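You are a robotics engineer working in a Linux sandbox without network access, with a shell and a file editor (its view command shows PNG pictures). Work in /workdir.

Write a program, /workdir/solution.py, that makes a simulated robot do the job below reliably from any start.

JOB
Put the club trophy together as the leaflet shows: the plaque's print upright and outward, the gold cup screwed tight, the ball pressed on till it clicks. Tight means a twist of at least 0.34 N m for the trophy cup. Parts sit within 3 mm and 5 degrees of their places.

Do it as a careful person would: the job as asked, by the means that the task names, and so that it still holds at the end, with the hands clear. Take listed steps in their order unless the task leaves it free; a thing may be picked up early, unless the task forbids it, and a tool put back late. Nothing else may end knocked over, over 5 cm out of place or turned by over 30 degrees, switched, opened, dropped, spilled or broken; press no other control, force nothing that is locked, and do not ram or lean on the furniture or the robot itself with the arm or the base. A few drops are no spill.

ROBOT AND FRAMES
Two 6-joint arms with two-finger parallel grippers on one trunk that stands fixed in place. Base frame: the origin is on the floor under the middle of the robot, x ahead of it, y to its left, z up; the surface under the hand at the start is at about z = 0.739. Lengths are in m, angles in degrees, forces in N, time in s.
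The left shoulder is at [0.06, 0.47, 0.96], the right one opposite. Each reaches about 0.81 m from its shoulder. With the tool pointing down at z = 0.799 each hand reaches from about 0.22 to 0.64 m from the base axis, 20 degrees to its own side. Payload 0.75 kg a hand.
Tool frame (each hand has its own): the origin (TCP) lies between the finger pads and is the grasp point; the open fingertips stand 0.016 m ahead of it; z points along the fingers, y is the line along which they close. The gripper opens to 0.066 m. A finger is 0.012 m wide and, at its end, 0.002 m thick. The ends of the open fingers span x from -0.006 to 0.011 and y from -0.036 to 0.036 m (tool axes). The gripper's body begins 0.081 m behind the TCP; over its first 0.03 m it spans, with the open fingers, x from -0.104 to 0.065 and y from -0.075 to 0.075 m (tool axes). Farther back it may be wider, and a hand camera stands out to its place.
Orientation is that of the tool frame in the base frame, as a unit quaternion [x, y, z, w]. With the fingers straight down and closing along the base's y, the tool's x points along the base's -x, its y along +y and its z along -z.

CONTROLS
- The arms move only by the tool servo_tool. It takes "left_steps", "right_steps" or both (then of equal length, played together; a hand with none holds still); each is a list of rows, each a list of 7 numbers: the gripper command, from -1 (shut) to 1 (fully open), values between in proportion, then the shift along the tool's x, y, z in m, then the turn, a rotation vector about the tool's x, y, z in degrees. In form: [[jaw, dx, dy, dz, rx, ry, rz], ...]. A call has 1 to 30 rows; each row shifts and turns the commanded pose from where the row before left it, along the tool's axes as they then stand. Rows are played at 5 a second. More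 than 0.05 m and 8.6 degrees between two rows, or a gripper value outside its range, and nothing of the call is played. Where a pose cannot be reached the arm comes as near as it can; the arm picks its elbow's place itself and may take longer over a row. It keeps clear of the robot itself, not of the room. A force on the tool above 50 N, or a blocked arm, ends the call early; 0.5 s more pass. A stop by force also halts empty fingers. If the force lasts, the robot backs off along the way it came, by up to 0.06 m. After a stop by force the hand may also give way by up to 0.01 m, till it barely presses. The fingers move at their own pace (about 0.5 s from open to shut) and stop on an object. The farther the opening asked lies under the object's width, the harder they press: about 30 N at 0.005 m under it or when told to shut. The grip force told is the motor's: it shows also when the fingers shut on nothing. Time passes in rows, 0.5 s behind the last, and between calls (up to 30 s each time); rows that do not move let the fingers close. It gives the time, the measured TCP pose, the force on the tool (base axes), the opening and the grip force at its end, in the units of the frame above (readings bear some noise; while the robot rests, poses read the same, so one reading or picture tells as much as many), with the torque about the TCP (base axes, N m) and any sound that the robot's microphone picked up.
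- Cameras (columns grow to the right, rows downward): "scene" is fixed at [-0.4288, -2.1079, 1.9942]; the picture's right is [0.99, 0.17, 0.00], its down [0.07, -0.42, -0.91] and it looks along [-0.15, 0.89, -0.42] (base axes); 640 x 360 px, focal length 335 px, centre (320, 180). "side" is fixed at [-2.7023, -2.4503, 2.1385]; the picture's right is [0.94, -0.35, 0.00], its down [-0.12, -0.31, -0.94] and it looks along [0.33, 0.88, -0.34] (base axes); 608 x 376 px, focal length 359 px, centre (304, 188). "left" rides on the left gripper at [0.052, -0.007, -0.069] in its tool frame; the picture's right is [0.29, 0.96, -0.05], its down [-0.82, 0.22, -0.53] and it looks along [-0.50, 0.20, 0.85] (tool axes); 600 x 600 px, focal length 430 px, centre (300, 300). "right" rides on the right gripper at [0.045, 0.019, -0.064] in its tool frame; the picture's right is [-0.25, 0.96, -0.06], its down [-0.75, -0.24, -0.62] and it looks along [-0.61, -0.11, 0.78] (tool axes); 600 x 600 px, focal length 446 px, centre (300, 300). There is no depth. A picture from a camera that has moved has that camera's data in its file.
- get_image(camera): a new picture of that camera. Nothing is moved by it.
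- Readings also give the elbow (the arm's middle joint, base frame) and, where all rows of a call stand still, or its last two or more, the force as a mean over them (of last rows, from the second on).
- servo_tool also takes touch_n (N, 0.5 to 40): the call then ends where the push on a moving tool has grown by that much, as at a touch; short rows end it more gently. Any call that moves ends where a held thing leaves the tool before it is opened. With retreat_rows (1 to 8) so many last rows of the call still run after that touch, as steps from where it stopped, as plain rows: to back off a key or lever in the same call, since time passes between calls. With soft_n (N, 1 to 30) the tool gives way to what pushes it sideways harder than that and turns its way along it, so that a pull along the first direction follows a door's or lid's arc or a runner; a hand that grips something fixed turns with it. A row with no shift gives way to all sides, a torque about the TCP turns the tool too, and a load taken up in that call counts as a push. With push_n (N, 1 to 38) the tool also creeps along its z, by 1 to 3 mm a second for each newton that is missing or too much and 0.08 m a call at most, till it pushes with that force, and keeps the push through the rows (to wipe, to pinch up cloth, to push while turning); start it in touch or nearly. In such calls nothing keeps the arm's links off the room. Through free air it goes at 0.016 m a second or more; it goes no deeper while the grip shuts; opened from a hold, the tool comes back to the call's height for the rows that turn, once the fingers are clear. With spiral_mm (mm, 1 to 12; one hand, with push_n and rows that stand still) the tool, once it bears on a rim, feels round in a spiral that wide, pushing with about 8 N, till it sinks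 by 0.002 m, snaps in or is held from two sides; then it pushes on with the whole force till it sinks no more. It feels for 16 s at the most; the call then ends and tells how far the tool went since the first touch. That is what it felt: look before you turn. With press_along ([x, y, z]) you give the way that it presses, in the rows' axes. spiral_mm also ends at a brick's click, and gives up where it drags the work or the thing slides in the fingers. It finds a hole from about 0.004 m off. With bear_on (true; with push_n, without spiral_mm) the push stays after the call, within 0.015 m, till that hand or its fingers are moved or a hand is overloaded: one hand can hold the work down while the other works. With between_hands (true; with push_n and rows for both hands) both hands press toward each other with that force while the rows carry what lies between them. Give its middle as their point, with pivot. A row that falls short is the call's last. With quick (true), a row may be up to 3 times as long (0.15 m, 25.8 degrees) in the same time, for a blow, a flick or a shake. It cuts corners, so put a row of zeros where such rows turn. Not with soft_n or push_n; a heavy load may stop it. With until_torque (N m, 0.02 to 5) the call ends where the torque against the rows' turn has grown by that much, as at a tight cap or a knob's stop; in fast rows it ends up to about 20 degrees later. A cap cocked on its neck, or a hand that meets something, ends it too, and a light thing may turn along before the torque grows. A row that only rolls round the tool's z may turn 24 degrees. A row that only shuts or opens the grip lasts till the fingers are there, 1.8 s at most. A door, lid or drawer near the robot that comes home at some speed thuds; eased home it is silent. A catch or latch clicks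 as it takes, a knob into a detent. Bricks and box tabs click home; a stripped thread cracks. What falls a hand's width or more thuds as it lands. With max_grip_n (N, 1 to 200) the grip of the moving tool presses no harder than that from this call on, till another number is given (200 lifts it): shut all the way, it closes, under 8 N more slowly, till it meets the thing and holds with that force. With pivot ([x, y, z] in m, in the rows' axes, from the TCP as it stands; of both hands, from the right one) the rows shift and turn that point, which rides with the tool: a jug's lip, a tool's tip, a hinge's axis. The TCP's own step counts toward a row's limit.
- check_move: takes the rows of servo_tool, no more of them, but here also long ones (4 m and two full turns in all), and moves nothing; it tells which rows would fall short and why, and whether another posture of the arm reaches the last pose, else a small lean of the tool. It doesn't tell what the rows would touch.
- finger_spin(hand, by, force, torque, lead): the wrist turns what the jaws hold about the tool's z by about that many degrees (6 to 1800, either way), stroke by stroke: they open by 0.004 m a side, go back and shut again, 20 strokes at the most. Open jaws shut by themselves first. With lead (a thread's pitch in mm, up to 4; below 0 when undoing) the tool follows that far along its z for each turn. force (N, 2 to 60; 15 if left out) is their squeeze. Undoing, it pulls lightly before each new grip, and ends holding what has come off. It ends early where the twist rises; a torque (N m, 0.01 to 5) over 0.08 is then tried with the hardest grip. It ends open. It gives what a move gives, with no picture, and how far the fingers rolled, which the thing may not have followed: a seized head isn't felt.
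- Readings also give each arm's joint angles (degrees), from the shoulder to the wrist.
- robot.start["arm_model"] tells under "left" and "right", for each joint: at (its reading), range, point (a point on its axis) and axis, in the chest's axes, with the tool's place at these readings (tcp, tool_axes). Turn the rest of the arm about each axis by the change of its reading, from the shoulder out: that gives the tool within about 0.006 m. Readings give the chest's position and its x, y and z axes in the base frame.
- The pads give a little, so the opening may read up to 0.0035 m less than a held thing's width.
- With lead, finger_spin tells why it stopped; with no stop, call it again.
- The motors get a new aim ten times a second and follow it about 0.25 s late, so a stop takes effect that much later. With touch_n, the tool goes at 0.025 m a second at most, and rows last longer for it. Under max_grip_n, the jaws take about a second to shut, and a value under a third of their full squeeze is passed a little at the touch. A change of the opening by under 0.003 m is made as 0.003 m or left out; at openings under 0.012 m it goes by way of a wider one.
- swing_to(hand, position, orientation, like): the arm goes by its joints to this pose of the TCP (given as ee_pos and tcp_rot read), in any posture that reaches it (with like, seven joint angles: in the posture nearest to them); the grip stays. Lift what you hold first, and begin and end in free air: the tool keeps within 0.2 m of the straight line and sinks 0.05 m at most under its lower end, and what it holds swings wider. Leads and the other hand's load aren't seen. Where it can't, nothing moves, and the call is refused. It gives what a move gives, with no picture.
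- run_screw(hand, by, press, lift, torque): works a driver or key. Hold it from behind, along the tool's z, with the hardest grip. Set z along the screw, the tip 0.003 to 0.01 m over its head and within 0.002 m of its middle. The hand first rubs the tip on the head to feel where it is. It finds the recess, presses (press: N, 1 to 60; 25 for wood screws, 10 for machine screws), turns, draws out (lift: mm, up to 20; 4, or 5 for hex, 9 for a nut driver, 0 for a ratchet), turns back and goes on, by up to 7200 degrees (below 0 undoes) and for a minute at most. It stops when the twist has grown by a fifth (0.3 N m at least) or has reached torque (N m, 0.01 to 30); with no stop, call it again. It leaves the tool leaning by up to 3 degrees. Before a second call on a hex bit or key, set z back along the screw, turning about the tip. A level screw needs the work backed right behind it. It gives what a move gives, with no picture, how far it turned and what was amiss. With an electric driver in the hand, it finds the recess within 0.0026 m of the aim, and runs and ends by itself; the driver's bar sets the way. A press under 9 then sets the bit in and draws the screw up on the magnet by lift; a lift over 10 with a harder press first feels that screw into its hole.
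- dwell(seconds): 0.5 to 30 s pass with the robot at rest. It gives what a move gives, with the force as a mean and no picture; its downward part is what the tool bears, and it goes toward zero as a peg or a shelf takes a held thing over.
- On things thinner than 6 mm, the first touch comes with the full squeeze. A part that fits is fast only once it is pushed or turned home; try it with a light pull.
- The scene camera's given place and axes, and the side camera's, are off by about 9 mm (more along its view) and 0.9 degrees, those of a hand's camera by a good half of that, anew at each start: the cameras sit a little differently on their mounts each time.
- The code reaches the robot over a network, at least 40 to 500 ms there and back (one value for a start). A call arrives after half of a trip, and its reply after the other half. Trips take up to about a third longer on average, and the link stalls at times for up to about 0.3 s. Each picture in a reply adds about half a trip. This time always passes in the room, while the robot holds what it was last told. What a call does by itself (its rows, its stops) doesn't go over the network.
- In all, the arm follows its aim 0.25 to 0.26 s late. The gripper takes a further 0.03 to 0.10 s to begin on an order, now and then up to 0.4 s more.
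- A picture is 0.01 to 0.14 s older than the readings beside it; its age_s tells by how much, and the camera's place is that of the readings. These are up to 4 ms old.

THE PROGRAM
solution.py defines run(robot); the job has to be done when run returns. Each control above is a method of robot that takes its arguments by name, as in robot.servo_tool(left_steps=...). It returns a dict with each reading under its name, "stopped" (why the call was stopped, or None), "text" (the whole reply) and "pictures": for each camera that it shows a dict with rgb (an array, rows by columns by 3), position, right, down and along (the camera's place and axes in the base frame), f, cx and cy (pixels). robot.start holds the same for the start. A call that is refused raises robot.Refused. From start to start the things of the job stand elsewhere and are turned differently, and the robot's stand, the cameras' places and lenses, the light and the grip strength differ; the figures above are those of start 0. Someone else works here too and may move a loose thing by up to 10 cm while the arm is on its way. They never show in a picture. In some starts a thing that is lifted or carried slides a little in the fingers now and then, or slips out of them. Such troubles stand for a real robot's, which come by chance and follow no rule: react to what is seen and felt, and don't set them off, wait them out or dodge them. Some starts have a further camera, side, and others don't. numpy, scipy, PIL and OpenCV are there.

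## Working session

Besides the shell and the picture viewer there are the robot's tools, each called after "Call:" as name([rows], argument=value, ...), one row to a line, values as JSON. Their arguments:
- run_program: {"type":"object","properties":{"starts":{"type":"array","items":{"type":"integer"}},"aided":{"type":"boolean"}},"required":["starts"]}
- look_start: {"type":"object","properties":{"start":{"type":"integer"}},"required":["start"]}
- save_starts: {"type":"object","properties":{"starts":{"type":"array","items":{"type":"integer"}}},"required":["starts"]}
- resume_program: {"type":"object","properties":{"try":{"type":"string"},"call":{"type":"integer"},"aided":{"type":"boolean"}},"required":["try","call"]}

Start 0 reads:
t: 0.0
left_ee_pos: [0.263, 0.1242, 1.086]
left_tcp_rot: [0.0, 1.0, 0.006, -0.003]
left_contact_force: [-0.1, 0.0, -0.4]
left_moment: [0.01, -0.01, -0.01]
left_finger_gap: 0.0659
left_finger_force: 0.0
left_joint angles: [59.6, 9.0, 0.0, 73.5, 0.0, 98.2, 59.6]
left_elbow: [0.1141, 0.379, 1.2471]
right_ee_pos: [0.3321, -0.1238, 0.997]
right_tcp_rot: [-0.001, 1.0, -0.005, -0.003]
right_contact_force: [0.0, -0.3, -0.5]
right_moment: [0.01, -0.03, 0.0]
right_finger_gap: 0.0659
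right_finger_force: 0.1
right_joint angles: [51.8, 17.0, 0.0, 79.2, 0.0, 84.5, 51.7]
right_elbow: [0.149, -0.356, 1.229]
chest position: [0.0, -0.0001, 0.96]
chest axes: [[1.0, 0.0, 0.0], [0.0, 1.0, 0.0], [0.0, 0.0, 1.0]]
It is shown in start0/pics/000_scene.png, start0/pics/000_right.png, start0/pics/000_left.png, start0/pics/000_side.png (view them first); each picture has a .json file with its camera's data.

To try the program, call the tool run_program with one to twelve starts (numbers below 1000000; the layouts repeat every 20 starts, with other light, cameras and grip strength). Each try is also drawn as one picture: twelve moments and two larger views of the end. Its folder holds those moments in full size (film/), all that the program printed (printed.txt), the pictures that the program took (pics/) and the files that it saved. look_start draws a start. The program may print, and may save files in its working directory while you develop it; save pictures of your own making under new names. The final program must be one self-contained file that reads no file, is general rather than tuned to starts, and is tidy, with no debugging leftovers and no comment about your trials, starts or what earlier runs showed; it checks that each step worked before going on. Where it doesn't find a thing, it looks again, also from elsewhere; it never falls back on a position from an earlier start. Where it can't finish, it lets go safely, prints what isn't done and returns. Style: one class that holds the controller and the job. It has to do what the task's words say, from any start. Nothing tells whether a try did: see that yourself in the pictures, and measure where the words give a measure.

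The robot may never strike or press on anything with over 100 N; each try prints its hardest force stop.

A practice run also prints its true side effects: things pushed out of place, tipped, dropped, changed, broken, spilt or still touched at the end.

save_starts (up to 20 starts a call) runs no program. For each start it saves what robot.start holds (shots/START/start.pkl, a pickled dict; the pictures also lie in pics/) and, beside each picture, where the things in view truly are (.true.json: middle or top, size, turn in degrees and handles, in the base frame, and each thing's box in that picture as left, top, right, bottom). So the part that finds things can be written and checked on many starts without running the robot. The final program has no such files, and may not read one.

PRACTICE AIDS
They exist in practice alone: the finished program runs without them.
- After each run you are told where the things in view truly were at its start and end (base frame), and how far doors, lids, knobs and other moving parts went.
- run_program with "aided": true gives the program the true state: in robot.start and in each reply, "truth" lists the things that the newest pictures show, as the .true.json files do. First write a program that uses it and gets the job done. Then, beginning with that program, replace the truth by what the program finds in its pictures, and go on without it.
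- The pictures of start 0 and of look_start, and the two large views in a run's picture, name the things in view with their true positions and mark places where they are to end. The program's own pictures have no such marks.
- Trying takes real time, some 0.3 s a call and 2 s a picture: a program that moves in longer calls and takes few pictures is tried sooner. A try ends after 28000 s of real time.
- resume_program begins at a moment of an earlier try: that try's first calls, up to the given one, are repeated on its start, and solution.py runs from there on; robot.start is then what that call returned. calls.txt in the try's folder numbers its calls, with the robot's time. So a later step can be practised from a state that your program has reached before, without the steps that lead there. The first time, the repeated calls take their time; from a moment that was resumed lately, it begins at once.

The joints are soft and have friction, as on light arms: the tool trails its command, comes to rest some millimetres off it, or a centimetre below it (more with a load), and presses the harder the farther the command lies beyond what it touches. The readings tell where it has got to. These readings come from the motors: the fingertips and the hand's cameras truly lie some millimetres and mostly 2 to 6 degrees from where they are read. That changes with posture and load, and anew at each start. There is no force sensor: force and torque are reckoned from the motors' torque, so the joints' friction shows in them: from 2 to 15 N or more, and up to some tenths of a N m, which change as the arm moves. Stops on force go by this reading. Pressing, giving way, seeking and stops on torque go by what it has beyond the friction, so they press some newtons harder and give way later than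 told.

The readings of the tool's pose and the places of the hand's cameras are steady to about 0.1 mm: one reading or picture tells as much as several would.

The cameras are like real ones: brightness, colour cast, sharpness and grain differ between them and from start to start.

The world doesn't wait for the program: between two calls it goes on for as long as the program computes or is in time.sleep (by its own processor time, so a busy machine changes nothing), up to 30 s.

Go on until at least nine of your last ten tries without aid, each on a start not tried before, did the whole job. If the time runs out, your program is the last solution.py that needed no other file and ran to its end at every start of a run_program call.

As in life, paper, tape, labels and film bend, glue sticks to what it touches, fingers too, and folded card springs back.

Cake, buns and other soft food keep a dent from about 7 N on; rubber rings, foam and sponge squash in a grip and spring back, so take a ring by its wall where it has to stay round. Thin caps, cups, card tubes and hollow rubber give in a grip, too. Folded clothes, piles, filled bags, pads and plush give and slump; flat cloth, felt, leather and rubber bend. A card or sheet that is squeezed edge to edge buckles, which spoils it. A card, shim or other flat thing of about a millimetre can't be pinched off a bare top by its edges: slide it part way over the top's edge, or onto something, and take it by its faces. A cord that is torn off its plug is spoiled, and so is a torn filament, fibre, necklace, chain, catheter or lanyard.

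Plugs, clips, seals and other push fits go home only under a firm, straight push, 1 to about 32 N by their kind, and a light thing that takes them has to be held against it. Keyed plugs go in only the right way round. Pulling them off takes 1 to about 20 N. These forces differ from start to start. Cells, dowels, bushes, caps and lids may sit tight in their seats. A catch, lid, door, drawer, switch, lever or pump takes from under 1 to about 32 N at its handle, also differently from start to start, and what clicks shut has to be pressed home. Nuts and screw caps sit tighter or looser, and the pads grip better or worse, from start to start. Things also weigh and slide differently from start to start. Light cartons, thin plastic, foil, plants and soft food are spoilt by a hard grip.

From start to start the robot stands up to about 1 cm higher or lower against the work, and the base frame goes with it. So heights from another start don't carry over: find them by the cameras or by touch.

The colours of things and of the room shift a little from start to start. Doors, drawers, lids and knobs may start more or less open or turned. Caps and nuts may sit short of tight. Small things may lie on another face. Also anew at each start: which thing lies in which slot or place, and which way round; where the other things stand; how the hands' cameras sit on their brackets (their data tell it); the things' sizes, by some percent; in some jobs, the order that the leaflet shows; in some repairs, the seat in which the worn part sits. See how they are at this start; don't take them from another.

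```bash
cd /workdir; ls -laR . | head -50; cat start0/pics/*.json; nproc; free -g; python3 -V
```

```text
.:
total 16
drwxr-xr-x  4 agent agent 4096 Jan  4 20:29 .
drwxr-xr-x 22 root  root  4096 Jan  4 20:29 ..
drwxr-xr-x  2 agent agent 4096 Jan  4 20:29 pics
drwxr-xr-x  3 agent agent 4096 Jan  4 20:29 start0

./pics:
total 8
drwxr-xr-x 2 agent agent 4096 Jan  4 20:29 .
drwxr-xr-x 4 agent agent 4096 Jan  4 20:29 ..

./start0:
total 12
drwxr-xr-x 3 agent agent 4096 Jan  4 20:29 .
drwxr-xr-x 4 agent agent 4096 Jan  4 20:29 ..
drwxr-xr-x 2 agent agent 4096 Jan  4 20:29 pics

./start0/pics:
total 1460
drwxr-xr-x 2 agent agent   4096 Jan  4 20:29 .
drwxr-xr-x 3 agent agent   4096 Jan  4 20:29 ..
-rw-r--r-- 1 agent agent    197 Jan  1  1970 000_left.json
-rw-r--r-- 1 agent agent 397641 Jan  1  1970 000_left.png
-rw-r--r-- 1 agent agent    200 Jan  1  1970 000_right.json
-rw-r--r-- 1 agent agent 402706 Jan  1  1970 000_right.png
-rw-r--r-- 1 agent agent    197 Jan  1  1970 000_scene.json
-rw-r--r-- 1 agent agent 351741 Jan  1  1970 000_scene.png
-rw-r--r-- 1 agent agent    199 Jan  1  1970 000_side.json
-rw-r--r-- 1 agent agent 309002 Jan  1  1970 000_side.png
{"position": [0.2116, 0.117, 1.1556], "right": [-0.2909, 0.9545, 0.0648], "down": [0.8216, 0.2146, 0.5281], "along": [0.4902, 0.2068, -0.8467], "f": 429.8, "cx": 300.0, "cy": 300.0, "age_s": 0.069}{"position": [0.2879, -0.1052, 1.0614], "right": [0.2532, 0.9661, 0.0498], "down": [0.7556, -0.2297, 0.6135], "along": [0.6041, -0.1177, -0.7882], "f": 445.6, "cx": 300.0, "cy": 300.0, "age_s": 0.103}{"position": [-0.4288, -2.1079, 1.9942], "right": [0.9862, 0.1654, 0.0], "down": [0.07, -0.4171, -0.9062], "along": [-0.1499, 0.8937, -0.4229], "f": 334.7, "cx": 320.0, "cy": 180.0, "age_s": 0.096}{"position": [-2.7023, -2.4503, 2.1385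], "right": [0.9384, -0.3455, 0.0], "down": [-0.1158, -0.3144, -0.9422], "along": [0.3255, 0.8842, -0.3351], "f": 359.0, "cx": 304.0, "cy": 188.0, "age_s": 0.08}2
               total        used        free      shared  buff/cache   available
Mem:               3           0           3           0           0           3
Swap:              0           0           0
Python 3.13.15
```

View /workdir/start0/pics/000_scene.png

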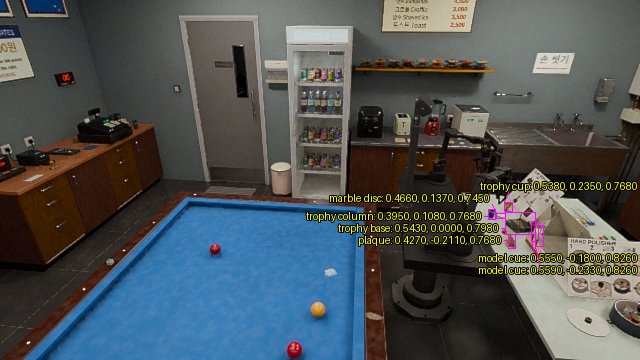

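View /workdir/start0/pics/000_right.png

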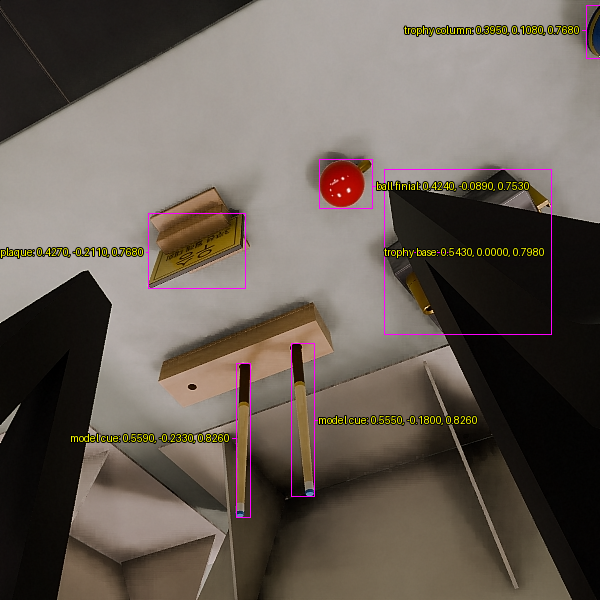

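View /workdir/start0/pics/000_left.png

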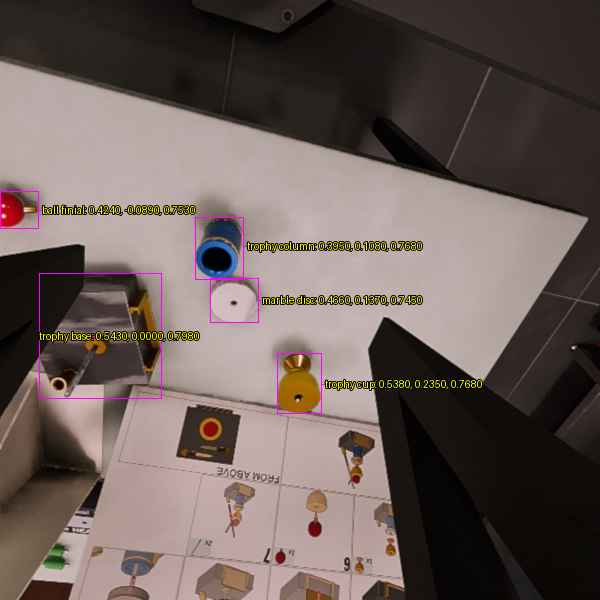

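View /workdir/start0/pics/000_side.png

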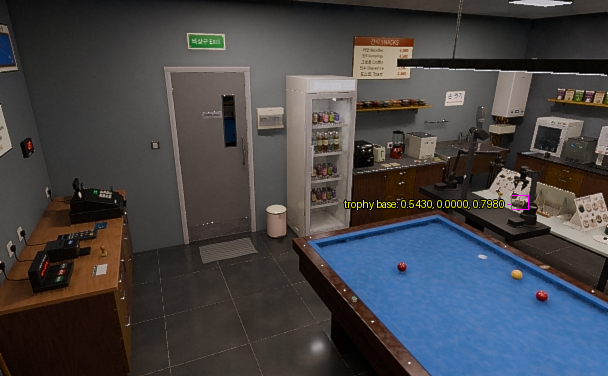

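Call:
save_starts(starts=[0,1,2,3,4,5,6,7,8,9,10,11,12,13,14,15,16,17,18,19])

```text
shots/0: start.pkl, pics/000_scene.true.json, pics/000_right.true.json, pics/000_left.true.json, pics/000_side.true.json
shots/1: start.pkl, pics/000_scene.true.json, pics/000_right.true.json, pics/000_left.true.json, pics/000_side.true.json
shots/2: start.pkl, pics/000_scene.true.json, pics/000_right.true.json, pics/000_left.true.json, pics/000_side.true.json
shots/3: start.pkl, pics/000_scene.true.json, pics/000_right.true.json, pics/000_left.true.json, pics/000_side.true.json
shots/4: start.pkl, pics/000_scene.true.json, pics/000_right.true.json, pics/000_left.true.json, pics/000_side.true.json
shots/5: start.pkl, pics/000_scene.true.json, pics/000_right.true.json, pics/000_left.true.json, pics/000_side.true.json
shots/6: start.pkl, pics/000_scene.true.json, pics/000_right.true.json, pics/000_left.true.json, pics/000_side.true.json
shots/7: start.pkl, pics/000_scene.true.json, pics/000_right.true.json, pics/000_left.true.json, pics/000_side.true.json
shots/8: start.pkl, pics/000_scene.true.json, pics/000_right.true.json, pics/000_left.true.json, pics/000_side.true.json
shots/9: start.pkl, pics/000_scene.true.json, pics/000_right.true.json, pics/000_left.true.json, pics/000_side.true.json
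shots/10: start.pkl, pics/000_scene.true.json, pics/000_right.true.json, pics/000_left.true.json, pics/000_side.true.json
shots/11: start.pkl, pics/000_scene.true.json, pics/000_right.true.json, pics/000_left.true.json, pics/000_side.true.json
shots/12: start.pkl, pics/000_scene.true.json, pics/000_right.true.json, pics/000_left.true.json, pics/000_side.true.json
shots/13: start.pkl, pics/000_scene.true.json, pics/000_right.true.json, pics/000_left.true.json, pics/000_side.true.json
shots/14: start.pkl, pics/000_scene.true.json, pics/000_right.true.json, pics/000_left.true.json, pics/000_side.true.json
shots/15: start.pkl, pics/000_scene.true.json, pics/000_right.true.json, pics/000_left.true.json, pics/000_side.true.json
shots/16: start.pkl, pics/000_scene.true.json, pics/000_right.true.json, pics/000_left.true.json, pics/000_side.true.json
shots/17: start.pkl, pics/000_scene.true.json, pics/000_right.true.json, pics/000_left.true.json, pics/000_side.true.json
shots/18: start.pkl, pics/000_scene.true.json, pics/000_right.true.json, pics/000_left.true.json, pics/000_side.true.json
shots/19: start.pkl, pics/000_scene.true.json, pics/000_right.true.json, pics/000_left.true.json, pics/000_side.true.json
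```

```bash
cd /workdir; ls shots/0/pics; for c in scene right left; do cat shots/0/pics/000_$c.true.json; echo; done; python3 -c "
import pickle
d=pickle.load(open('shots/0/start.pkl','rb'))
for k,v in d.items():
    if k=='pictures':
        for c,p in v.items(): print(c,{a:(b if a!='rgb' else b.shape) for a,b in p.items()})
    else: print(k,':',v)
"; pip list 2>/dev/null
```

```text
000_left.json
000_left.png
000_left.true.json
000_right.json
000_right.png
000_right.true.json
000_scene.json
000_scene.png
000_scene.true.json
000_side.json
000_side.png
000_side.true.json
{"time_s": 0.0, "things": [{"name": "trophy base", "centre": [0.543, 0.0, 0.798], "size": [0.126, 0.121, 0.119], "yaw": -161.0, "tilt": 0, "foot_top_z": [0.739, 0.858], "box": [505, 212, 535, 234]}, {"name": "model cue", "centre": [0.555, -0.18, 0.826], "size": [0.01, 0.01, 0.164], "yaw": -86.0, "tilt": 0, "foot_top_z": [0.744, 0.908], "box": [531, 221, 538, 241]}, {"name": "model cue", "centre": [0.559, -0.233, 0.826], "size": [0.01, 0.01, 0.164], "yaw": -86.0, "tilt": 0, "foot_top_z": [0.744, 0.908], "box": [535, 225, 543, 246]}, {"name": "trophy column", "centre": [0.395, 0.108, 0.768], "size": [0.039, 0.039, 0.058], "yaw": 140.0, "tilt": 0, "foot_top_z": [0.739, 0.797], "box": [488, 209, 495, 219]}, {"name": "marble disc", "centre": [0.466, 0.137, 0.745], "size": [0.052, 0.052, 0.012], "yaw": 81.0, "tilt": 0, "foot_top_z": [0.739, 0.75], "box": [496, 213, 505, 218]}, {"name": "plaque", "centre": [0.427, -0.211, 0.768], "size": [0.077, 0.004, 0.048], "yaw": -86.0, "tilt": 0, "foot_top_z": [0.744, 0.792], "box": [508, 234, 515, 248]}, {"name": "trophy cup", "centre": [0.538, 0.235, 0.768], "size": [0.05, 0.05, 0.058], "yaw": 8.0, "tilt": 0, "foot_top_z": [0.739, 0.797], "box": [504, 202, 512, 211]},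 {"name": "ball finial", "centre": [0.424, -0.089, 0.753], "size": [0.032, 0.033, 0.043], "yaw": 99.0, "tilt": 66, "foot_top_z": [0.729, 0.776]}]}
{"time_s": 0.0, "things": [{"name": "trophy base", "centre": [0.543, 0.0, 0.798], "size": [0.126, 0.121, 0.119], "yaw": -161.0, "tilt": 0, "foot_top_z": [0.739, 0.858], "box": [384, 169, 551, 334]}, {"name": "model cue", "centre": [0.555, -0.18, 0.826], "size": [0.01, 0.01, 0.164], "yaw": -86.0, "tilt": 0, "foot_top_z": [0.744, 0.908], "box": [291, 343, 314, 496]}, {"name": "model cue", "centre": [0.559, -0.233, 0.826], "size": [0.01, 0.01, 0.164], "yaw": -86.0, "tilt": 0, "foot_top_z": [0.744, 0.908], "box": [236, 363, 250, 517]}, {"name": "trophy column", "centre": [0.395, 0.108, 0.768], "size": [0.039, 0.039, 0.058], "yaw": 140.0, "tilt": 0, "foot_top_z": [0.739, 0.797], "box": [586, 5, 600, 58]}, {"name": "marble disc", "centre": [0.466, 0.137, 0.745], "size": [0.052, 0.052, 0.012], "yaw": 81.0, "tilt": 0, "foot_top_z": [0.739, 0.75]}, {"name": "plaque", "centre": [0.427, -0.211, 0.768], "size": [0.077, 0.004, 0.048], "yaw": -86.0, "tilt": 0, "foot_top_z": [0.744, 0.792], "box": [148, 213, 245, 288]}, {"name": "trophy cup", "centre": [0.538, 0.235, 0.768], "size": [0.05, 0.05, 0.058], "yaw": 8.0, "tilt": 0, "foot_top_z": [0.739, 0.797]}, {"name": "ball finial", "centre": [0.424, -0.089, 0.753], "size": [0.032, 0.033, 0.043], "yaw": 99.0, "tilt": 66, "foot_top_z": [0.729, 0.776], "box": [319, 159, 372, 208]}]}
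{"time_s": 0.0, "things": [{"name": "trophy base", "centre": [0.543, 0.0, 0.798], "size": [0.126, 0.121, 0.119], "yaw": -161.0, "tilt": 0, "foot_top_z": [0.739, 0.858], "box": [39, 273, 161, 398]}, {"name": "model cue", "centre": [0.555, -0.18, 0.826], "size": [0.01, 0.01, 0.164], "yaw": -86.0, "tilt": 0, "foot_top_z": [0.744, 0.908]}, {"name": "model cue", "centre": [0.559, -0.233, 0.826], "size": [0.01, 0.01, 0.164], "yaw": -86.0, "tilt": 0, "foot_top_z": [0.744, 0.908]}, {"name": "trophy column", "centre": [0.395, 0.108, 0.768], "size": [0.039, 0.039, 0.058], "yaw": 140.0, "tilt": 0, "foot_top_z": [0.739, 0.797], "box": [195, 217, 243, 279]}, {"name": "marble disc", "centre": [0.466, 0.137, 0.745], "size": [0.052, 0.052, 0.012], "yaw": 81.0, "tilt": 0, "foot_top_z": [0.739, 0.75], "box": [210, 278, 258, 322]}, {"name": "plaque", "centre": [0.427, -0.211, 0.768], "size": [0.077, 0.004, 0.048], "yaw": -86.0, "tilt": 0, "foot_top_z": [0.744, 0.792]}, {"name": "trophy cup", "centre": [0.538, 0.235, 0.768], "size": [0.05, 0.05, 0.058], "yaw": 8.0, "tilt": 0, "foot_top_z": [0.739, 0.797], "box": [277, 353, 321, 413]}, {"name": "ball finial", "centre": [0.424, -0.089, 0.753], "size": [0.032, 0.033, 0.043], "yaw": 99.0, "tilt": 66, "foot_top_z": [0.729, 0.776], "box": [0, 191, 38, 228]}]}
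stopped : None
text : t: 0.0
left_ee_pos: [0.263, 0.1242, 1.086]
left_tcp_rot: [0.0, 1.0, 0.006, -0.003]
left_contact_force: [-0.1, 0.0, -0.4]
left_moment: [0.01, -0.01, -0.01]
left_finger_gap: 0.0659
left_finger_force: 0.0
left_joint angles: [59.6, 9.0, 0.0, 73.5, 0.0, 98.2, 59.6]
left_elbow: [0.1141, 0.379, 1.2471]
right_ee_pos: [0.3321, -0.1238, 0.997]
right_tcp_rot: [-0.001, 1.0, -0.005, -0.003]
right_contact_force: [0.0, -0.3, -0.5]
right_moment: [0.01, -0.03, 0.0]
right_finger_gap: 0.0659
right_finger_force: 0.1
right_joint angles: [51.8, 17.0, 0.0, 79.2, 0.0, 84.5, 51.7]
right_elbow: [0.149, -0.356, 1.229]
chest position: [0.0, -0.0001, 0.96]
chest axes: [[1.0, 0.0, 0.0], [0.0, 1.0, 0.0], [0.0, 0.0, 1.0]]
t : 0.0
left_ee_pos : [0.263, 0.1242, 1.086]
left_tcp_rot : [0.0, 1.0, 0.006, -0.003]
left_contact_force : [-0.1, 0.0, -0.4]
left_moment : [0.01, -0.01, -0.01]
left_finger_gap : 0.0659
left_finger_force : 0.0
left_joint angles : [59.6, 9.0, 0.0, 73.5, 0.0, 98.2, 59.6]
left_elbow : [0.1141, 0.379, 1.2471]
right_ee_pos : [0.3321, -0.1238, 0.997]
right_tcp_rot : [-0.001, 1.0, -0.005, -0.003]
right_contact_force : [0.0, -0.3, -0.5]
right_moment : [0.01, -0.03, 0.0]
right_finger_gap : 0.0659
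right_finger_force : 0.1
right_joint angles : [51.8, 17.0, 0.0, 79.2, 0.0, 84.5, 51.7]
right_elbow : [0.149, -0.356, 1.229]
chest position : [0.0, -0.0001, 0.96]
chest axes : [[1.0, 0.0, 0.0], [0.0, 1.0, 0.0], [0.0, 0.0, 1.0]]
scene {'position': array([-0.4288, -2.1079,  1.9942]), 'right': array([0.9862, 0.1654, 0.    ]), 'down': array([ 0.07  , -0.4171, -0.9062]), 'along': array([-0.1499,  0.8937, -0.4229]), 'f': 334.7, 'cx': 320.0, 'cy': 180.0, 'age_s': 0.096, 'rgb': (360, 640, 3)}
right {'position': array([ 0.2879, -0.1052,  1.0614]), 'right': array([0.2532, 0.9661, 0.0498]), 'down': array([ 0.7556, -0.2297,  0.6135]), 'along': array([ 0.6041, -0.1177, -0.7882]), 'f': 445.6, 'cx': 300.0, 'cy': 300.0, 'age_s': 0.103, 'rgb': (600, 600, 3)}
left {'position': array([0.2116, 0.117 , 1.1556]), 'right': array([-0.2909,  0.9545,  0.0648]), 'down': array([0.8216, 0.2146, 0.5281]), 'along': array([ 0.4902,  0.2068, -0.8467]), 'f': 429.8, 'cx': 300.0, 'cy': 300.0, 'age_s': 0.069, 'rgb': (600, 600, 3)}
side {'position': array([-2.7023, -2.4503,  2.1385]), 'right': array([ 0.9384, -0.3455,  0.    ]), 'down': array([-0.1158, -0.3144, -0.9422]), 'along': array([ 0.3255,  0.8842, -0.3351]), 'f': 359.0, 'cx': 304.0, 'cy': 188.0, 'age_s': 0.08, 'rgb': (376, 608, 3)}
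arm_model : {'left': {'at': [59.63, 9.04, 0.0, 73.54, 0.02, 98.19, 59.6], 'range': [[-175.0, 175.0], [-104.0, 70.0], [0.0, 0.0], [2.0, 178.0], [-175.0, 175.0], [-105.0, 126.0], [-175.0, 175.0]], 'point': [[0.06, 0.47, -0.0481], [0.06, 0.47, 0.0], [0.06, 0.47, 0.0], [0.1136, 0.3786, 0.2869], [0.2138, 0.2075, 0.3128], [0.264, 0.1219, 0.3257], [0.2632, 0.1231, 0.2209]], 'axis': [[0.0, 0.0, -1.0], [0.8628, 0.5056, 0.0], [0.0, 0.0, 0.0], [0.8628, 0.5056, 0.0], [-0.5014, 0.8555, -0.1292], [0.8628, 0.5056, -0.0003], [0.007, -0.0114, 0.9999]], 'slides': [False, False, False, False, False, False, False], 'tcp': [0.2627, 0.1242, 0.1259], 'tool_axes': [[-1.0, -0.0003, 0.0062], [-0.0002, 0.9999, 0.0114], [-0.0062, 0.0114, -0.9999]]}, 'right': {'at': [51.85, 17.02, 0.0, 79.24, -0.01, 84.5, 51.75], 'range': [[-175.0, 175.0], [-104.0, 70.0], [0.0, 0.0], [2.0, 178.0], [-175.0, 175.0], [-105.0, 126.0], [-175.0, 175.0]], 'point': [[0.06, -0.47, -0.048], [0.06, -0.47, 0.0], [0.06, -0.47, 0.0], [0.1494, -0.3562, 0.2694], [0.2722, -0.1998, 0.2476], [0.3336, -0.1217, 0.2367], [0.3328, -0.1228, 0.132]], 'axis': [[0.0, 0.0, 1.0], [-0.7864, 0.6178, 0.0], [0.0, 0.0, 0.0], [-0.7864, 0.6178, 0.0], [0.6141, 0.7817, -0.1091], [-0.7864, 0.6177, -0.0002], [-0.0081, -0.0106, -0.9999]], 'slides': [False, False, False, False, False, False, False], 'tcp': [0.3321, -0.1238, 0.037], 'tool_axes': [[-1.0, -0.0009, 0.0073], [-0.001, 0.9999, -0.0106], [-0.0073, -0.0106, -0.9999]]}}
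```

```bash
cd /workdir; python3 -c "
import pickle,json,numpy as np
from PIL import Image
for s in range(20):
    d=pickle.load(open(f'shots/{s}/start.pkl','rb'))
    T=json.load(open(f'shots/{s}/pics/000_scene.true.json'))['things']
    print('start',s,d['left_ee_pos'],d['right_ee_pos'], d['left']['f'],d['right']['f'], d['left']['rgb'].shape)
    for t in T: print('   ',t['name'],t['centre'],t['size'],t['yaw'],t['tilt'],t['foot_top_z'], {k:v for k,v in t.items() if k not in ('name','centre','size','yaw','tilt','foot_top_z','box')})
for g in range(4):
    ims=[]
    for s in range(g*5,g*5+5):
        d=pickle.load(open(f'shots/{s}/start.pkl','rb'))
        ims.append(np.vstack([np.array(Image.fromarray(d[c]['rgb']).resize((400,400))) for c in ('left','right')]))
    Image.fromarray(np.hstack(ims)).save(f'/tmp/m{g}.png')
"; python3 -c "import cv2,scipy,numpy;print(cv2.__version__,scipy.__version__,numpy.__version__)"; which gcc g++ cc; python3 -c "import torch"; python3 -c "import matplotlib"; python3 -c "import numba"
```

```text
4.12.0 1.16.1 2.3.5Traceback (most recent call last):
  File "<string>", line 7, in <module>
    print('start',s,d['left_ee_pos'],d['right_ee_pos'], d['left']['f'],d['right']['f'], d['left']['rgb'].shape)
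                                                        ~^^^^^^^^
KeyError: 'left'
which: no gcc in (/usr/local/sbin:/usr/local/bin:/usr/sbin:/usr/bin:/sbin:/bin)
which: no g++ in (/usr/local/sbin:/usr/local/bin:/usr/sbin:/usr/bin:/sbin:/bin)
which: no cc in (/usr/local/sbin:/usr/local/bin:/usr/sbin:/usr/bin:/sbin:/bin)
Traceback (most recent call last):
  File "<string>", line 1, in <module>
    import torch
ModuleNotFoundError: No module named 'torch'
Traceback (most recent call last):
  File "<string>", line 1, in <module>
    import matplotlib
ModuleNotFoundError: No module named 'matplotlib'
Traceback (most recent call last):
  File "<string>", line 1, in <module>
    import numba
ModuleNotFoundError: No module named 'numba'
```

View /tmp/m0.png

```text
The path /tmp/m0.png does not exist. Please provide a valid path.
```

```bash
cd /workdir; python3 -c "
import pickle,json,numpy as np
from PIL import Image
for s in range(20):
    d=pickle.load(open(f'shots/{s}/start.pkl','rb'))
    P=d['pictures']
    T=json.load(open(f'shots/{s}/pics/000_scene.true.json'))['things']
    print('start',s,d['left_ee_pos'],d['right_ee_pos'], P['left']['f'],P['right']['f'], P['left']['rgb'].shape)
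    for t in T: print('   ',t['name'],t['centre'],t['size'],t['yaw'],t['tilt'],t['foot_top_z'], {k:v for k,v in t.items() if k not in ('name','centre','size','yaw','tilt','foot_top_z','box')} or '')
for g in range(4):
    ims=[]
    for s in range(g*5,g*5+5):
        d=pickle.load(open(f'shots/{s}/start.pkl','rb'))['pictures']
        ims.append(np.vstack([np.array(Image.fromarray(d[c]['rgb']).resize((400,400))) for c in ('left','right')]))
    Image.fromarray(np.hstack(ims)).save(f'/tmp/m{g}.png')
"
```

```text
start 0 [0.263, 0.1242, 1.086] [0.3321, -0.1238, 0.997] 429.8 445.6 (600, 600, 3)
    trophy base [0.543, 0.0, 0.798] [0.126, 0.121, 0.119] -161.0 0 [0.739, 0.858] 
    model cue [0.555, -0.18, 0.826] [0.01, 0.01, 0.164] -86.0 0 [0.744, 0.908] 
    model cue [0.559, -0.233, 0.826] [0.01, 0.01, 0.164] -86.0 0 [0.744, 0.908] 
    trophy column [0.395, 0.108, 0.768] [0.039, 0.039, 0.058] 140.0 0 [0.739, 0.797] 
    marble disc [0.466, 0.137, 0.745] [0.052, 0.052, 0.012] 81.0 0 [0.739, 0.75] 
    plaque [0.427, -0.211, 0.768] [0.077, 0.004, 0.048] -86.0 0 [0.744, 0.792] 
    trophy cup [0.538, 0.235, 0.768] [0.05, 0.05, 0.058] 8.0 0 [0.739, 0.797] 
    ball finial [0.424, -0.089, 0.753] [0.032, 0.033, 0.043] 99.0 66 [0.729, 0.776] 
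start 1 [0.3535, 0.0106, 0.9564] [0.3574, -0.3466, 1.001] 478.0 441.6 (600, 600, 3)
    trophy base [0.357, -0.201, 0.797] [0.139, 0.133, 0.131] -112.0 0 [0.731, 0.863] 
    model cue [0.433, -0.325, 0.827] [0.011, 0.011, 0.181] -94.0 0 [0.737, 0.918] 
    model cue [0.428, -0.383, 0.827] [0.011, 0.011, 0.181] -94.0 0 [0.737, 0.918] 
    trophy column [0.386, 0.24, 0.763] [0.043, 0.043, 0.064] 86.0 0 [0.731, 0.795] 
    marble disc [0.363, 0.141, 0.738] [0.058, 0.058, 0.013] -35.0 0 [0.731, 0.744] 
    plaque [0.301, -0.344, 0.763] [0.085, 0.004, 0.053] -94.0 0 [0.737, 0.79] 
    trophy cup [0.403, 0.001, 0.763] [0.055, 0.055, 0.064] -138.0 0 [0.732, 0.795] 
    ball finial [0.405, -0.498, 0.752] [0.036, 0.036, 0.048] -44.0 123 [0.724, 0.78] 
    wiring chart [0.617, -0.362, 0.859] [0.402, 0.185, 0.254] 86.0 0 [0.731, 0.986] 
    trophy leaflet [0.667, 0.069, 0.859] [0.402, 0.185, 0.254] -94.0 0 [0.731, 0.986] 
start 2 [0.3535, 0.2247, 1.0691] [0.3424, -0.0892, 1.015] 442.8 402.5 (600, 600, 3)
    trophy base [0.458, 0.028, 0.805] [0.14, 0.134, 0.132] 176.0 0 [0.739, 0.871] 
    model cue [0.505, -0.126, 0.836] [0.011, 0.011, 0.183] -85.0 0 [0.745, 0.927] 
    model cue [0.51, -0.185, 0.836] [0.011, 0.011, 0.183] -85.0 0 [0.745, 0.927] 
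    trophy column [0.323, 0.04, 0.772] [0.043, 0.043, 0.064] -84.0 0 [0.739, 0.804] 
    marble disc [0.48, 0.216, 0.746] [0.058, 0.058, 0.013] -178.0 0 [0.739, 0.752] 
    plaque [0.378, -0.165, 0.772] [0.086, 0.004, 0.054] -85.0 0 [0.745, 0.798] 
    trophy cup [0.33, 0.298, 0.772] [0.056, 0.056, 0.064] 8.0 0 [0.739, 0.804] 
    ball finial [0.322, -0.105, 0.76] [0.036, 0.036, 0.048] 125.0 123 [0.732, 0.788] 
    trophy leaflet [0.66, 0.315, 0.863] [0.391, 0.179, 0.247] -85.0 0 [0.739, 0.986] 
    wiring chart [0.693, -0.135, 0.863] [0.391, 0.179, 0.247] 95.0 0 [0.739, 0.986] 
start 3 [0.3696, 0.195, 0.9922] [0.3116, -0.1685, 1.0477] 409.4 458.0 (600, 600, 3)
    trophy base [0.353, 0.09, 0.795] [0.129, 0.124, 0.122] 13.0 0 [0.734, 0.857] 
    model cue [0.411, -0.259, 0.824] [0.01, 0.01, 0.169] -85.0 0 [0.739, 0.908] 
    model cue [0.415, -0.313, 0.824] [0.01, 0.01, 0.169] -85.0 0 [0.739, 0.908] 
    trophy column [0.306, -0.186, 0.764] [0.04, 0.04, 0.06] -160.0 0 [0.734, 0.794] 
    marble disc [0.259, 0.184, 0.74] [0.054, 0.054, 0.012] -132.0 0 [0.734, 0.746] 
    plaque [0.283, -0.295, 0.764] [0.079, 0.004, 0.05] -85.0 0 [0.739, 0.789] 
    trophy cup [0.329, -0.048, 0.764] [0.052, 0.052, 0.06] 8.0 0 [0.734, 0.794] 
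    ball finial [0.334, -0.402, 0.754] [0.033, 0.034, 0.045] -35.0 123 [0.728, 0.78] 
    trophy leaflet [0.55, 0.187, 0.861] [0.402, 0.184, 0.254] -77.0 0 [0.734, 0.988] 
    wiring chart [0.598, -0.262, 0.861] [0.402, 0.184, 0.254] 95.0 0 [0.734, 0.988] 
start 4 [0.2779, 0.0826, 1.069] [0.3208, -0.1501, 1.0446] 482.7 431.1 (600, 600, 3)
    trophy base [0.446, -0.043, 0.804] [0.127, 0.122, 0.12] -68.0 0 [0.744, 0.864] 
    model cue [0.469, -0.191, 0.831] [0.01, 0.01, 0.166] -86.0 0 [0.749, 0.914] 
    model cue [0.473, -0.244, 0.831] [0.01, 0.01, 0.166] -86.0 0 [0.749, 0.914] 
    trophy column [0.368, 0.114, 0.773] [0.039, 0.039, 0.058] -21.0 0 [0.744, 0.802] 
    marble disc [0.281, -0.012, 0.75] [0.053, 0.053, 0.012] 49.0 0 [0.744, 0.755] 
    plaque [0.341, -0.224, 0.773] [0.078, 0.004, 0.049] -86.0 0 [0.749, 0.797] 
    trophy cup [0.454, 0.214, 0.773] [0.051, 0.051, 0.058] 61.0 0 [0.744, 0.802] 
    ball finial [0.271, -0.12, 0.758] [0.033, 0.033, 0.044] 52.0 66 [0.734, 0.782] 
    wiring chart [0.656, -0.195, 0.879] [0.429, 0.197, 0.271] 94.0 0 [0.744, 1.015] 
    trophy leaflet [0.626, 0.234, 0.879] [0.429, 0.197, 0.271] -86.0 0 [0.744, 1.015] 
start 5 [0.3422, 0.3062, 1.043] [0.3537, 0.0009, 0.9712] 413.4 462.8 (600, 600, 3)
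    trophy base [0.383, 0.1, 0.812] [0.139, 0.134, 0.132] -37.0 0 [0.747, 0.878] 
    model cue [0.421, -0.096, 0.843] [0.011, 0.011, 0.182] -83.0 0 [0.752, 0.934] 
    model cue [0.428, -0.155, 0.843] [0.011, 0.011, 0.182] -83.0 0 [0.752, 0.934] 
    trophy column [0.257, -0.02, 0.779] [0.043, 0.043, 0.064] 42.0 0 [0.747, 0.811] 
    marble disc [0.319, 0.328, 0.753] [0.058, 0.058, 0.013] 6.0 0 [0.747, 0.759] 
    plaque [0.296, -0.14, 0.779] [0.086, 0.004, 0.053] -83.0 0 [0.752, 0.805] 
    trophy cup [0.255, 0.203, 0.779] [0.056, 0.056, 0.064] 32.0 0 [0.747, 0.811] 
    ball finial [0.241, -0.167, 0.767] [0.036, 0.036, 0.048] 70.0 123 [0.739, 0.795] 
    trophy leaflet [0.562, 0.35, 0.876] [0.409, 0.188, 0.258] -80.0 0 [0.747, 1.005] 
    wiring chart [0.609, -0.098, 0.876] [0.409, 0.188, 0.258] 97.0 0 [0.747, 1.005] 
start 6 [0.3226, 0.1469, 1.0502] [0.2631, -0.1222, 1.0928] 429.2 445.9 (600, 600, 3)
    trophy base [0.365, -0.009, 0.801] [0.135, 0.13, 0.128] 13.0 0 [0.737, 0.865] 
    model cue [0.398, -0.183, 0.831] [0.01, 0.01, 0.177] -94.0 0 [0.743, 0.92] 
    model cue [0.394, -0.24, 0.831] [0.01, 0.01, 0.177] -94.0 0 [0.743, 0.92] 
    trophy column [0.362, 0.287, 0.769] [0.042, 0.042, 0.062] 54.0 0 [0.738, 0.8] 
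    marble disc [0.234, 0.086, 0.744] [0.056, 0.056, 0.012] -3.0 0 [0.737, 0.75] 
    plaque [0.266, -0.202, 0.769] [0.083, 0.004, 0.052] -94.0 0 [0.743, 0.795] 
    trophy cup [0.249, 0.202, 0.769] [0.054, 0.054, 0.062] 119.0 0 [0.737, 0.8] 
    ball finial [0.223, -0.164, 0.758] [0.035, 0.035, 0.047] 82.0 123 [0.73, 0.785] 
    trophy leaflet [0.626, 0.228, 0.873] [0.429, 0.197, 0.271] -95.0 0 [0.737, 1.008] 
    wiring chart [0.582, -0.217, 0.873] [0.429, 0.197, 0.271] 86.0 0 [0.737, 1.008] 
start 7 [0.3702, 0.1943, 1.0233] [0.2722, -0.0996, 1.0694] 426.3 444.3 (600, 600, 3)
    trophy base [0.432, 0.017, 0.796] [0.133, 0.128, 0.126] -90.0 0 [0.733, 0.859] 
    model cue [0.55, -0.209, 0.826] [0.01, 0.01, 0.175] -85.0 0 [0.738, 0.913] 
    model cue [0.554, -0.265, 0.826] [0.01, 0.01, 0.175] -85.0 0 [0.738, 0.913] 
    trophy column [0.412, 0.186, 0.764] [0.041, 0.041, 0.062] -46.0 0 [0.733, 0.795] 
    marble disc [0.335, 0.192, 0.739] [0.055, 0.055, 0.012] -89.0 0 [0.733, 0.746] 
    plaque [0.422, -0.245, 0.764] [0.082, 0.004, 0.051] -85.0 0 [0.738, 0.79] 
    trophy cup [0.406, 0.346, 0.764] [0.053, 0.053, 0.062] 2.0 0 [0.733, 0.795] 
    ball finial [0.489, -0.269, 0.753] [0.034, 0.035, 0.046] -51.0 123 [0.726, 0.78] 
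    trophy leaflet [0.704, 0.224, 0.869] [0.429, 0.197, 0.271] -85.0 0 [0.733, 1.004] 
start 8 [0.2743, 0.0958, 1.0571] [0.3679, -0.199, 1.0392] 440.9 421.8 (600, 600, 3)
    trophy base [0.397, -0.069, 0.797] [0.126, 0.121, 0.119] -113.0 0 [0.737, 0.856] 
    model cue [0.52, -0.257, 0.824] [0.01, 0.01, 0.165] -94.0 0 [0.742, 0.907] 
    model cue [0.516, -0.31, 0.824] [0.01, 0.01, 0.165] -94.0 0 [0.742, 0.907] 
    trophy column [0.458, 0.092, 0.766] [0.039, 0.039, 0.058] -27.0 0 [0.737, 0.795] 
    marble disc [0.413, 0.189, 0.743] [0.052, 0.052, 0.012] -52.0 0 [0.737, 0.749] 
    plaque [0.388, -0.272, 0.766] [0.077, 0.004, 0.048] -94.0 0 [0.742, 0.79] 
    trophy cup [0.569, 0.063, 0.766] [0.05, 0.05, 0.058] -103.0 0 [0.737, 0.795] 
    ball finial [0.333, -0.271, 0.751] [0.032, 0.033, 0.044] 147.0 66 [0.728, 0.775] 
    wiring chart [0.704, -0.287, 0.867] [0.411, 0.188, 0.26] 86.0 0 [0.737, 0.997] 
start 9 [0.2799, 0.0778, 1.0511] [0.3188, -0.1553, 1.0367] 464.3 465.1 (600, 600, 3)
    trophy base [0.37, -0.088, 0.801] [0.137, 0.132, 0.13] -107.0 0 [0.736, 0.866] 
    model cue [0.387, -0.251, 0.831] [0.011, 0.011, 0.18] -95.0 0 [0.741, 0.92] 
    model cue [0.381, -0.309, 0.831] [0.011, 0.011, 0.18] -95.0 0 [0.741, 0.92] 
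    trophy column [0.375, 0.095, 0.767] [0.042, 0.042, 0.063] -71.0 0 [0.736, 0.799] 
    marble disc [0.247, -0.025, 0.742] [0.057, 0.057, 0.013] 91.0 0 [0.736, 0.748] 
    plaque [0.255, -0.267, 0.767] [0.084, 0.004, 0.053] -95.0 0 [0.741, 0.794] 
    trophy cup [0.403, 0.26, 0.767] [0.055, 0.055, 0.063] 153.0 0 [0.736, 0.799] 
    ball finial [0.342, -0.195, 0.756] [0.035, 0.036, 0.047] 109.0 123 [0.728, 0.784] 
    wiring chart [0.57, -0.292, 0.86] [0.394, 0.181, 0.249] 85.0 0 [0.736, 0.984] 
    trophy leaflet [0.611, 0.134, 0.86] [0.394, 0.181, 0.249] -94.0 0 [0.736, 0.984] 
start 10 [0.3228, 0.1454, 1.0088] [0.3171, -0.1601, 1.0896] 413.7 485.2 (600, 600, 3)
    trophy base [0.477, -0.041, 0.806] [0.131, 0.126, 0.124] 123.0 0 [0.744, 0.868] 
    model cue [0.502, -0.268, 0.835] [0.01, 0.01, 0.172] -97.0 0 [0.749, 0.921] 
    model cue [0.495, -0.323, 0.835] [0.01, 0.01, 0.172] -97.0 0 [0.749, 0.921] 
    trophy column [0.571, 0.138, 0.774] [0.04, 0.04, 0.061] -158.0 0 [0.744, 0.805] 
    marble disc [0.368, 0.192, 0.75] [0.055, 0.055, 0.012] 75.0 0 [0.744, 0.756] 
    plaque [0.37, -0.278, 0.774] [0.081, 0.004, 0.051] -97.0 0 [0.749, 0.8] 
    trophy cup [0.469, 0.202, 0.774] [0.053, 0.053, 0.061] 97.0 0 [0.744, 0.805] 
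    ball finial [0.48, -0.475, 0.764] [0.034, 0.034, 0.045] -164.0 123 [0.737, 0.79] 
    trophy leaflet [0.738, 0.119, 0.879] [0.429, 0.197, 0.271] -96.0 0 [0.744, 1.015] 
start 11 [0.3446, 0.079, 0.9651] [0.3162, -0.1597, 1.0941] 399.3 412.6 (600, 600, 3)
    trophy base [0.3, 0.057, 0.801] [0.13, 0.125, 0.123] -7.0 0 [0.74, 0.863] 
    model cue [0.364, -0.256, 0.83] [0.01, 0.01, 0.17] -94.0 0 [0.745, 0.915] 
    model cue [0.36, -0.31, 0.83] [0.01, 0.01, 0.17] -94.0 0 [0.745, 0.915] 
    trophy column [0.315, 0.194, 0.77] [0.04, 0.04, 0.06] -74.0 0 [0.74, 0.8] 
    marble disc [0.403, 0.15, 0.746] [0.054, 0.054, 0.012] 96.0 0 [0.74, 0.752] 
    plaque [0.256, -0.253, 0.77] [0.08, 0.004, 0.05] -94.0 0 [0.745, 0.795] 
    trophy cup [0.366, -0.184, 0.77] [0.052, 0.052, 0.06] 127.0 0 [0.74, 0.8] 
    ball finial [0.306, -0.405, 0.755] [0.033, 0.034, 0.045] 138.0 66 [0.73, 0.779] 
    trophy leaflet [0.585, 0.151, 0.864] [0.391, 0.179, 0.247] -89.0 0 [0.74, 0.987] 
    wiring chart [0.548, -0.29, 0.864] [0.391, 0.179, 0.247] 86.0 0 [0.74, 0.987] 
start 12 [0.3272, 0.137, 0.9969] [0.2739, -0.096, 1.0795] 431.3 414.9 (600, 600, 3)
    trophy base [0.409, -0.019, 0.81] [0.129, 0.124, 0.122] 157.0 0 [0.749, 0.871] 
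    model cue [0.502, -0.259, 0.838] [0.01, 0.01, 0.169] -92.0 0 [0.754, 0.923] 
    model cue [0.5, -0.314, 0.838] [0.01, 0.01, 0.169] -92.0 0 [0.754, 0.923] 
    trophy column [0.52, 0.164, 0.779] [0.04, 0.04, 0.06] -118.0 0 [0.749, 0.809] 
    marble disc [0.377, 0.239, 0.755] [0.054, 0.054, 0.012] -141.0 0 [0.749, 0.761] 
    plaque [0.371, -0.279, 0.779] [0.08, 0.004, 0.05] -92.0 0 [0.754, 0.804] 
    trophy cup [0.439, 0.142, 0.779] [0.052, 0.052, 0.06] -141.0 0 [0.749, 0.809] 
    ball finial [0.321, -0.301, 0.763] [0.033, 0.034, 0.045] -72.0 66 [0.739, 0.788] 
    trophy leaflet [0.707, 0.143, 0.884] [0.429, 0.197, 0.271] -92.0 0 [0.749, 1.02] 
start 13 [0.3781, 0.2707, 1.0096] [0.2786, -0.0806, 1.0667] 405.3 402.0 (600, 600, 3)
    trophy base [0.472, 0.047, 0.79] [0.123, 0.119, 0.117] -109.0 0 [0.732, 0.848] 
    model cue [0.502, -0.162, 0.817] [0.009, 0.009, 0.161] -94.0 0 [0.737, 0.898] 
    model cue [0.498, -0.214, 0.817] [0.009, 0.009, 0.161] -94.0 0 [0.737, 0.898] 
    trophy column [0.358, 0.151, 0.76] [0.038, 0.038, 0.057] -73.0 0 [0.732, 0.789] 
    marble disc [0.453, 0.381, 0.737] [0.051, 0.051, 0.011] 70.0 0 [0.732, 0.743] 
    plaque [0.371, -0.174, 0.76] [0.076, 0.004, 0.047] -94.0 0 [0.737, 0.784] 
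    trophy cup [0.464, 0.164, 0.76] [0.049, 0.049, 0.057] 106.0 0 [0.732, 0.789] 
    ball finial [0.309, -0.188, 0.746] [0.032, 0.032, 0.043] 118.0 66 [0.723, 0.769] 
    trophy leaflet [0.722, 0.234, 0.867] [0.429, 0.197, 0.271] -94.0 0 [0.732, 1.003] 
start 14 [0.3354, 0.1131, 1.0135] [0.3171, -0.1585, 1.046] 452.4 389.3 (600, 600, 3)
    trophy base [0.362, -0.022, 0.801] [0.126, 0.121, 0.119] 15.0 0 [0.742, 0.86] 
    model cue [0.421, -0.255, 0.828] [0.01, 0.01, 0.164] -91.0 0 [0.746, 0.911] 
    model cue [0.421, -0.308, 0.828] [0.01, 0.01, 0.164] -91.0 0 [0.746, 0.911] 
    trophy column [0.242, 0.314, 0.771] [0.039, 0.039, 0.058] 77.0 0 [0.742, 0.8] 
    marble disc [0.424, 0.226, 0.747] [0.052, 0.052, 0.012] -100.0 0 [0.742, 0.753] 
    plaque [0.291, -0.276, 0.771] [0.077, 0.004, 0.048] -91.0 0 [0.746, 0.795] 
    trophy cup [0.407, 0.096, 0.771] [0.05, 0.05, 0.058] 137.0 0 [0.742, 0.8] 
    ball finial [0.379, -0.294, 0.76] [0.032, 0.033, 0.043] 24.0 123 [0.735, 0.786] 
    trophy leaflet [0.62, 0.146, 0.868] [0.402, 0.184, 0.254] -91.0 0 [0.742, 0.995] 
    wiring chart [0.607, -0.275, 0.868] [0.402, 0.184, 0.254] 89.0 0 [0.742, 0.995] 
start 15 [0.2816, 0.0697, 1.0475] [0.3561, -0.2181, 1.0393] 464.8 418.5 (600, 600, 3)
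    trophy base [0.277, -0.082, 0.796] [0.137, 0.131, 0.129] 166.0 0 [0.731, 0.86] 
    model cue [0.385, -0.241, 0.826] [0.011, 0.011, 0.179] -94.0 0 [0.736, 0.915] 
    model cue [0.381, -0.299, 0.826] [0.011, 0.011, 0.179] -94.0 0 [0.736, 0.915] 
    trophy column [0.351, 0.187, 0.763] [0.042, 0.042, 0.063] -89.0 0 [0.731, 0.794] 
    marble disc [0.353, 0.288, 0.737] [0.057, 0.057, 0.013] 101.0 0 [0.731, 0.744] 
    plaque [0.253, -0.26, 0.763] [0.084, 0.004, 0.053] -94.0 0 [0.736, 0.789] 
    trophy cup [0.331, 0.039, 0.763] [0.055, 0.055, 0.063] 30.0 0 [0.731, 0.794] 
    ball finial [0.273, -0.324, 0.751] [0.035, 0.036, 0.047] 173.0 123 [0.724, 0.779] 
    wiring chart [0.569, -0.277, 0.867] [0.429, 0.197, 0.271] 86.0 0 [0.731, 1.002] 
    trophy leaflet [0.601, 0.152, 0.867] [0.429, 0.197, 0.271] -94.0 0 [0.731, 1.002] 
start 16 [0.3816, 0.249, 1.0595] [0.2837, -0.0607, 1.073] 423.1 483.3 (600, 600, 3)
    trophy base [0.475, 0.062, 0.794] [0.131, 0.126, 0.124] 9.0 0 [0.732, 0.856] 
    model cue [0.517, -0.167, 0.823] [0.01, 0.01, 0.171] -89.0 0 [0.737, 0.908] 
    model cue [0.517, -0.222, 0.823] [0.01, 0.01, 0.171] -89.0 0 [0.737, 0.908] 
    trophy column [0.331, 0.101, 0.762] [0.04, 0.04, 0.06] 76.0 0 [0.732, 0.792] 
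    marble disc [0.318, 0.338, 0.738] [0.054, 0.054, 0.012] 59.0 0 [0.732, 0.744] 
    plaque [0.387, -0.194, 0.762] [0.081, 0.004, 0.05] -89.0 0 [0.737, 0.787] 
    trophy cup [0.333, 0.193, 0.762] [0.052, 0.052, 0.06] 8.0 0 [0.732, 0.792] 
    ball finial [0.574, -0.314, 0.747] [0.034, 0.034, 0.045] -8.0 66 [0.722, 0.771] 
    trophy leaflet [0.7, 0.245, 0.867] [0.429, 0.197, 0.271] -89.0 0 [0.732, 1.003] 
start 17 [0.3438, 0.2389, 1.0854] [0.2757, -0.0892, 1.0836] 382.7 416.9 (600, 600, 3)
    trophy base [0.471, 0.066, 0.797] [0.125, 0.121, 0.119] -72.0 0 [0.738, 0.856] 
    model cue [0.526, -0.082, 0.824] [0.01, 0.01, 0.164] -85.0 0 [0.742, 0.906] 
    model cue [0.53, -0.134, 0.824] [0.01, 0.01, 0.164] -85.0 0 [0.742, 0.906] 
    trophy column [0.481, 0.266, 0.767] [0.039, 0.039, 0.058] -135.0 0 [0.738, 0.796] 
    marble disc [0.345, 0.23, 0.743] [0.052, 0.052, 0.012] -176.0 0 [0.738, 0.749] 
    plaque [0.398, -0.116, 0.767] [0.077, 0.004, 0.048] -85.0 0 [0.742, 0.791] 
    trophy cup [0.33, 0.091, 0.767] [0.05, 0.05, 0.058] 125.0 0 [0.738, 0.796] 
    ball finial [0.47, -0.099, 0.752] [0.032, 0.033, 0.043] 100.0 66 [0.728, 0.775] 
start 18 [0.3913, 0.2387, 1.0338] [0.3397, -0.0965, 0.9749] 391.3 424.4 (600, 600, 3)
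    trophy base [0.418, -0.035, 0.813] [0.134, 0.129, 0.127] -107.0 0 [0.749, 0.876] 
    model cue [0.462, -0.155, 0.842] [0.01, 0.01, 0.176] -86.0 0 [0.754, 0.93] 
    model cue [0.465, -0.212, 0.842] [0.01, 0.01, 0.176] -86.0 0 [0.754, 0.93] 
    trophy column [0.433, 0.134, 0.78] [0.041, 0.041, 0.062] 65.0 0 [0.749, 0.811] 
    plaque [0.333, -0.19, 0.78] [0.083, 0.004, 0.052] -86.0 0 [0.754, 0.806] 
    trophy cup [0.333, 0.375, 0.78] [0.054, 0.054, 0.062] -106.0 0 [0.749, 0.811] 
    ball finial [0.273, -0.171, 0.764] [0.035, 0.035, 0.046] 67.0 66 [0.739, 0.789] 
    trophy leaflet [0.626, 0.281, 0.874] [0.394, 0.18, 0.249] -91.0 0 [0.749, 0.998] 
    wiring chart [0.649, -0.165, 0.874] [0.394, 0.18, 0.249] 94.0 0 [0.749, 0.998] 
start 19 [0.3926, 0.2255, 1.0057] [0.2831, -0.0637, 1.0562] 432.4 473.5 (600, 600, 3)
    trophy base [0.313, 0.009, 0.803] [0.137, 0.132, 0.13] 166.0 0 [0.738, 0.868] 
    model cue [0.422, -0.131, 0.833] [0.011, 0.011, 0.18] -86.0 0 [0.743, 0.923] 
    model cue [0.426, -0.189, 0.833] [0.011, 0.011, 0.18] -86.0 0 [0.743, 0.923] 
    trophy column [0.405, 0.326, 0.77] [0.042, 0.042, 0.063] -55.0 0 [0.738, 0.801] 
    marble disc [0.375, 0.16, 0.744] [0.057, 0.057, 0.013] -160.0 0 [0.738, 0.75] 
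    plaque [0.294, -0.168, 0.77] [0.085, 0.004, 0.053] -86.0 0 [0.743, 0.796] 
    trophy cup [0.257, 0.375, 0.77] [0.055, 0.055, 0.063] 114.0 0 [0.738, 0.801] 
    ball finial [0.471, -0.066, 0.758] [0.035, 0.036, 0.048] -48.0 123 [0.73, 0.786] 
    trophy leaflet [0.568, 0.291, 0.866] [0.405, 0.186, 0.256] -79.0 0 [0.738, 0.994] 
    wiring chart [0.609, -0.141, 0.866] [0.405, 0.186, 0.256] 94.0 0 [0.738, 0.994] 
```

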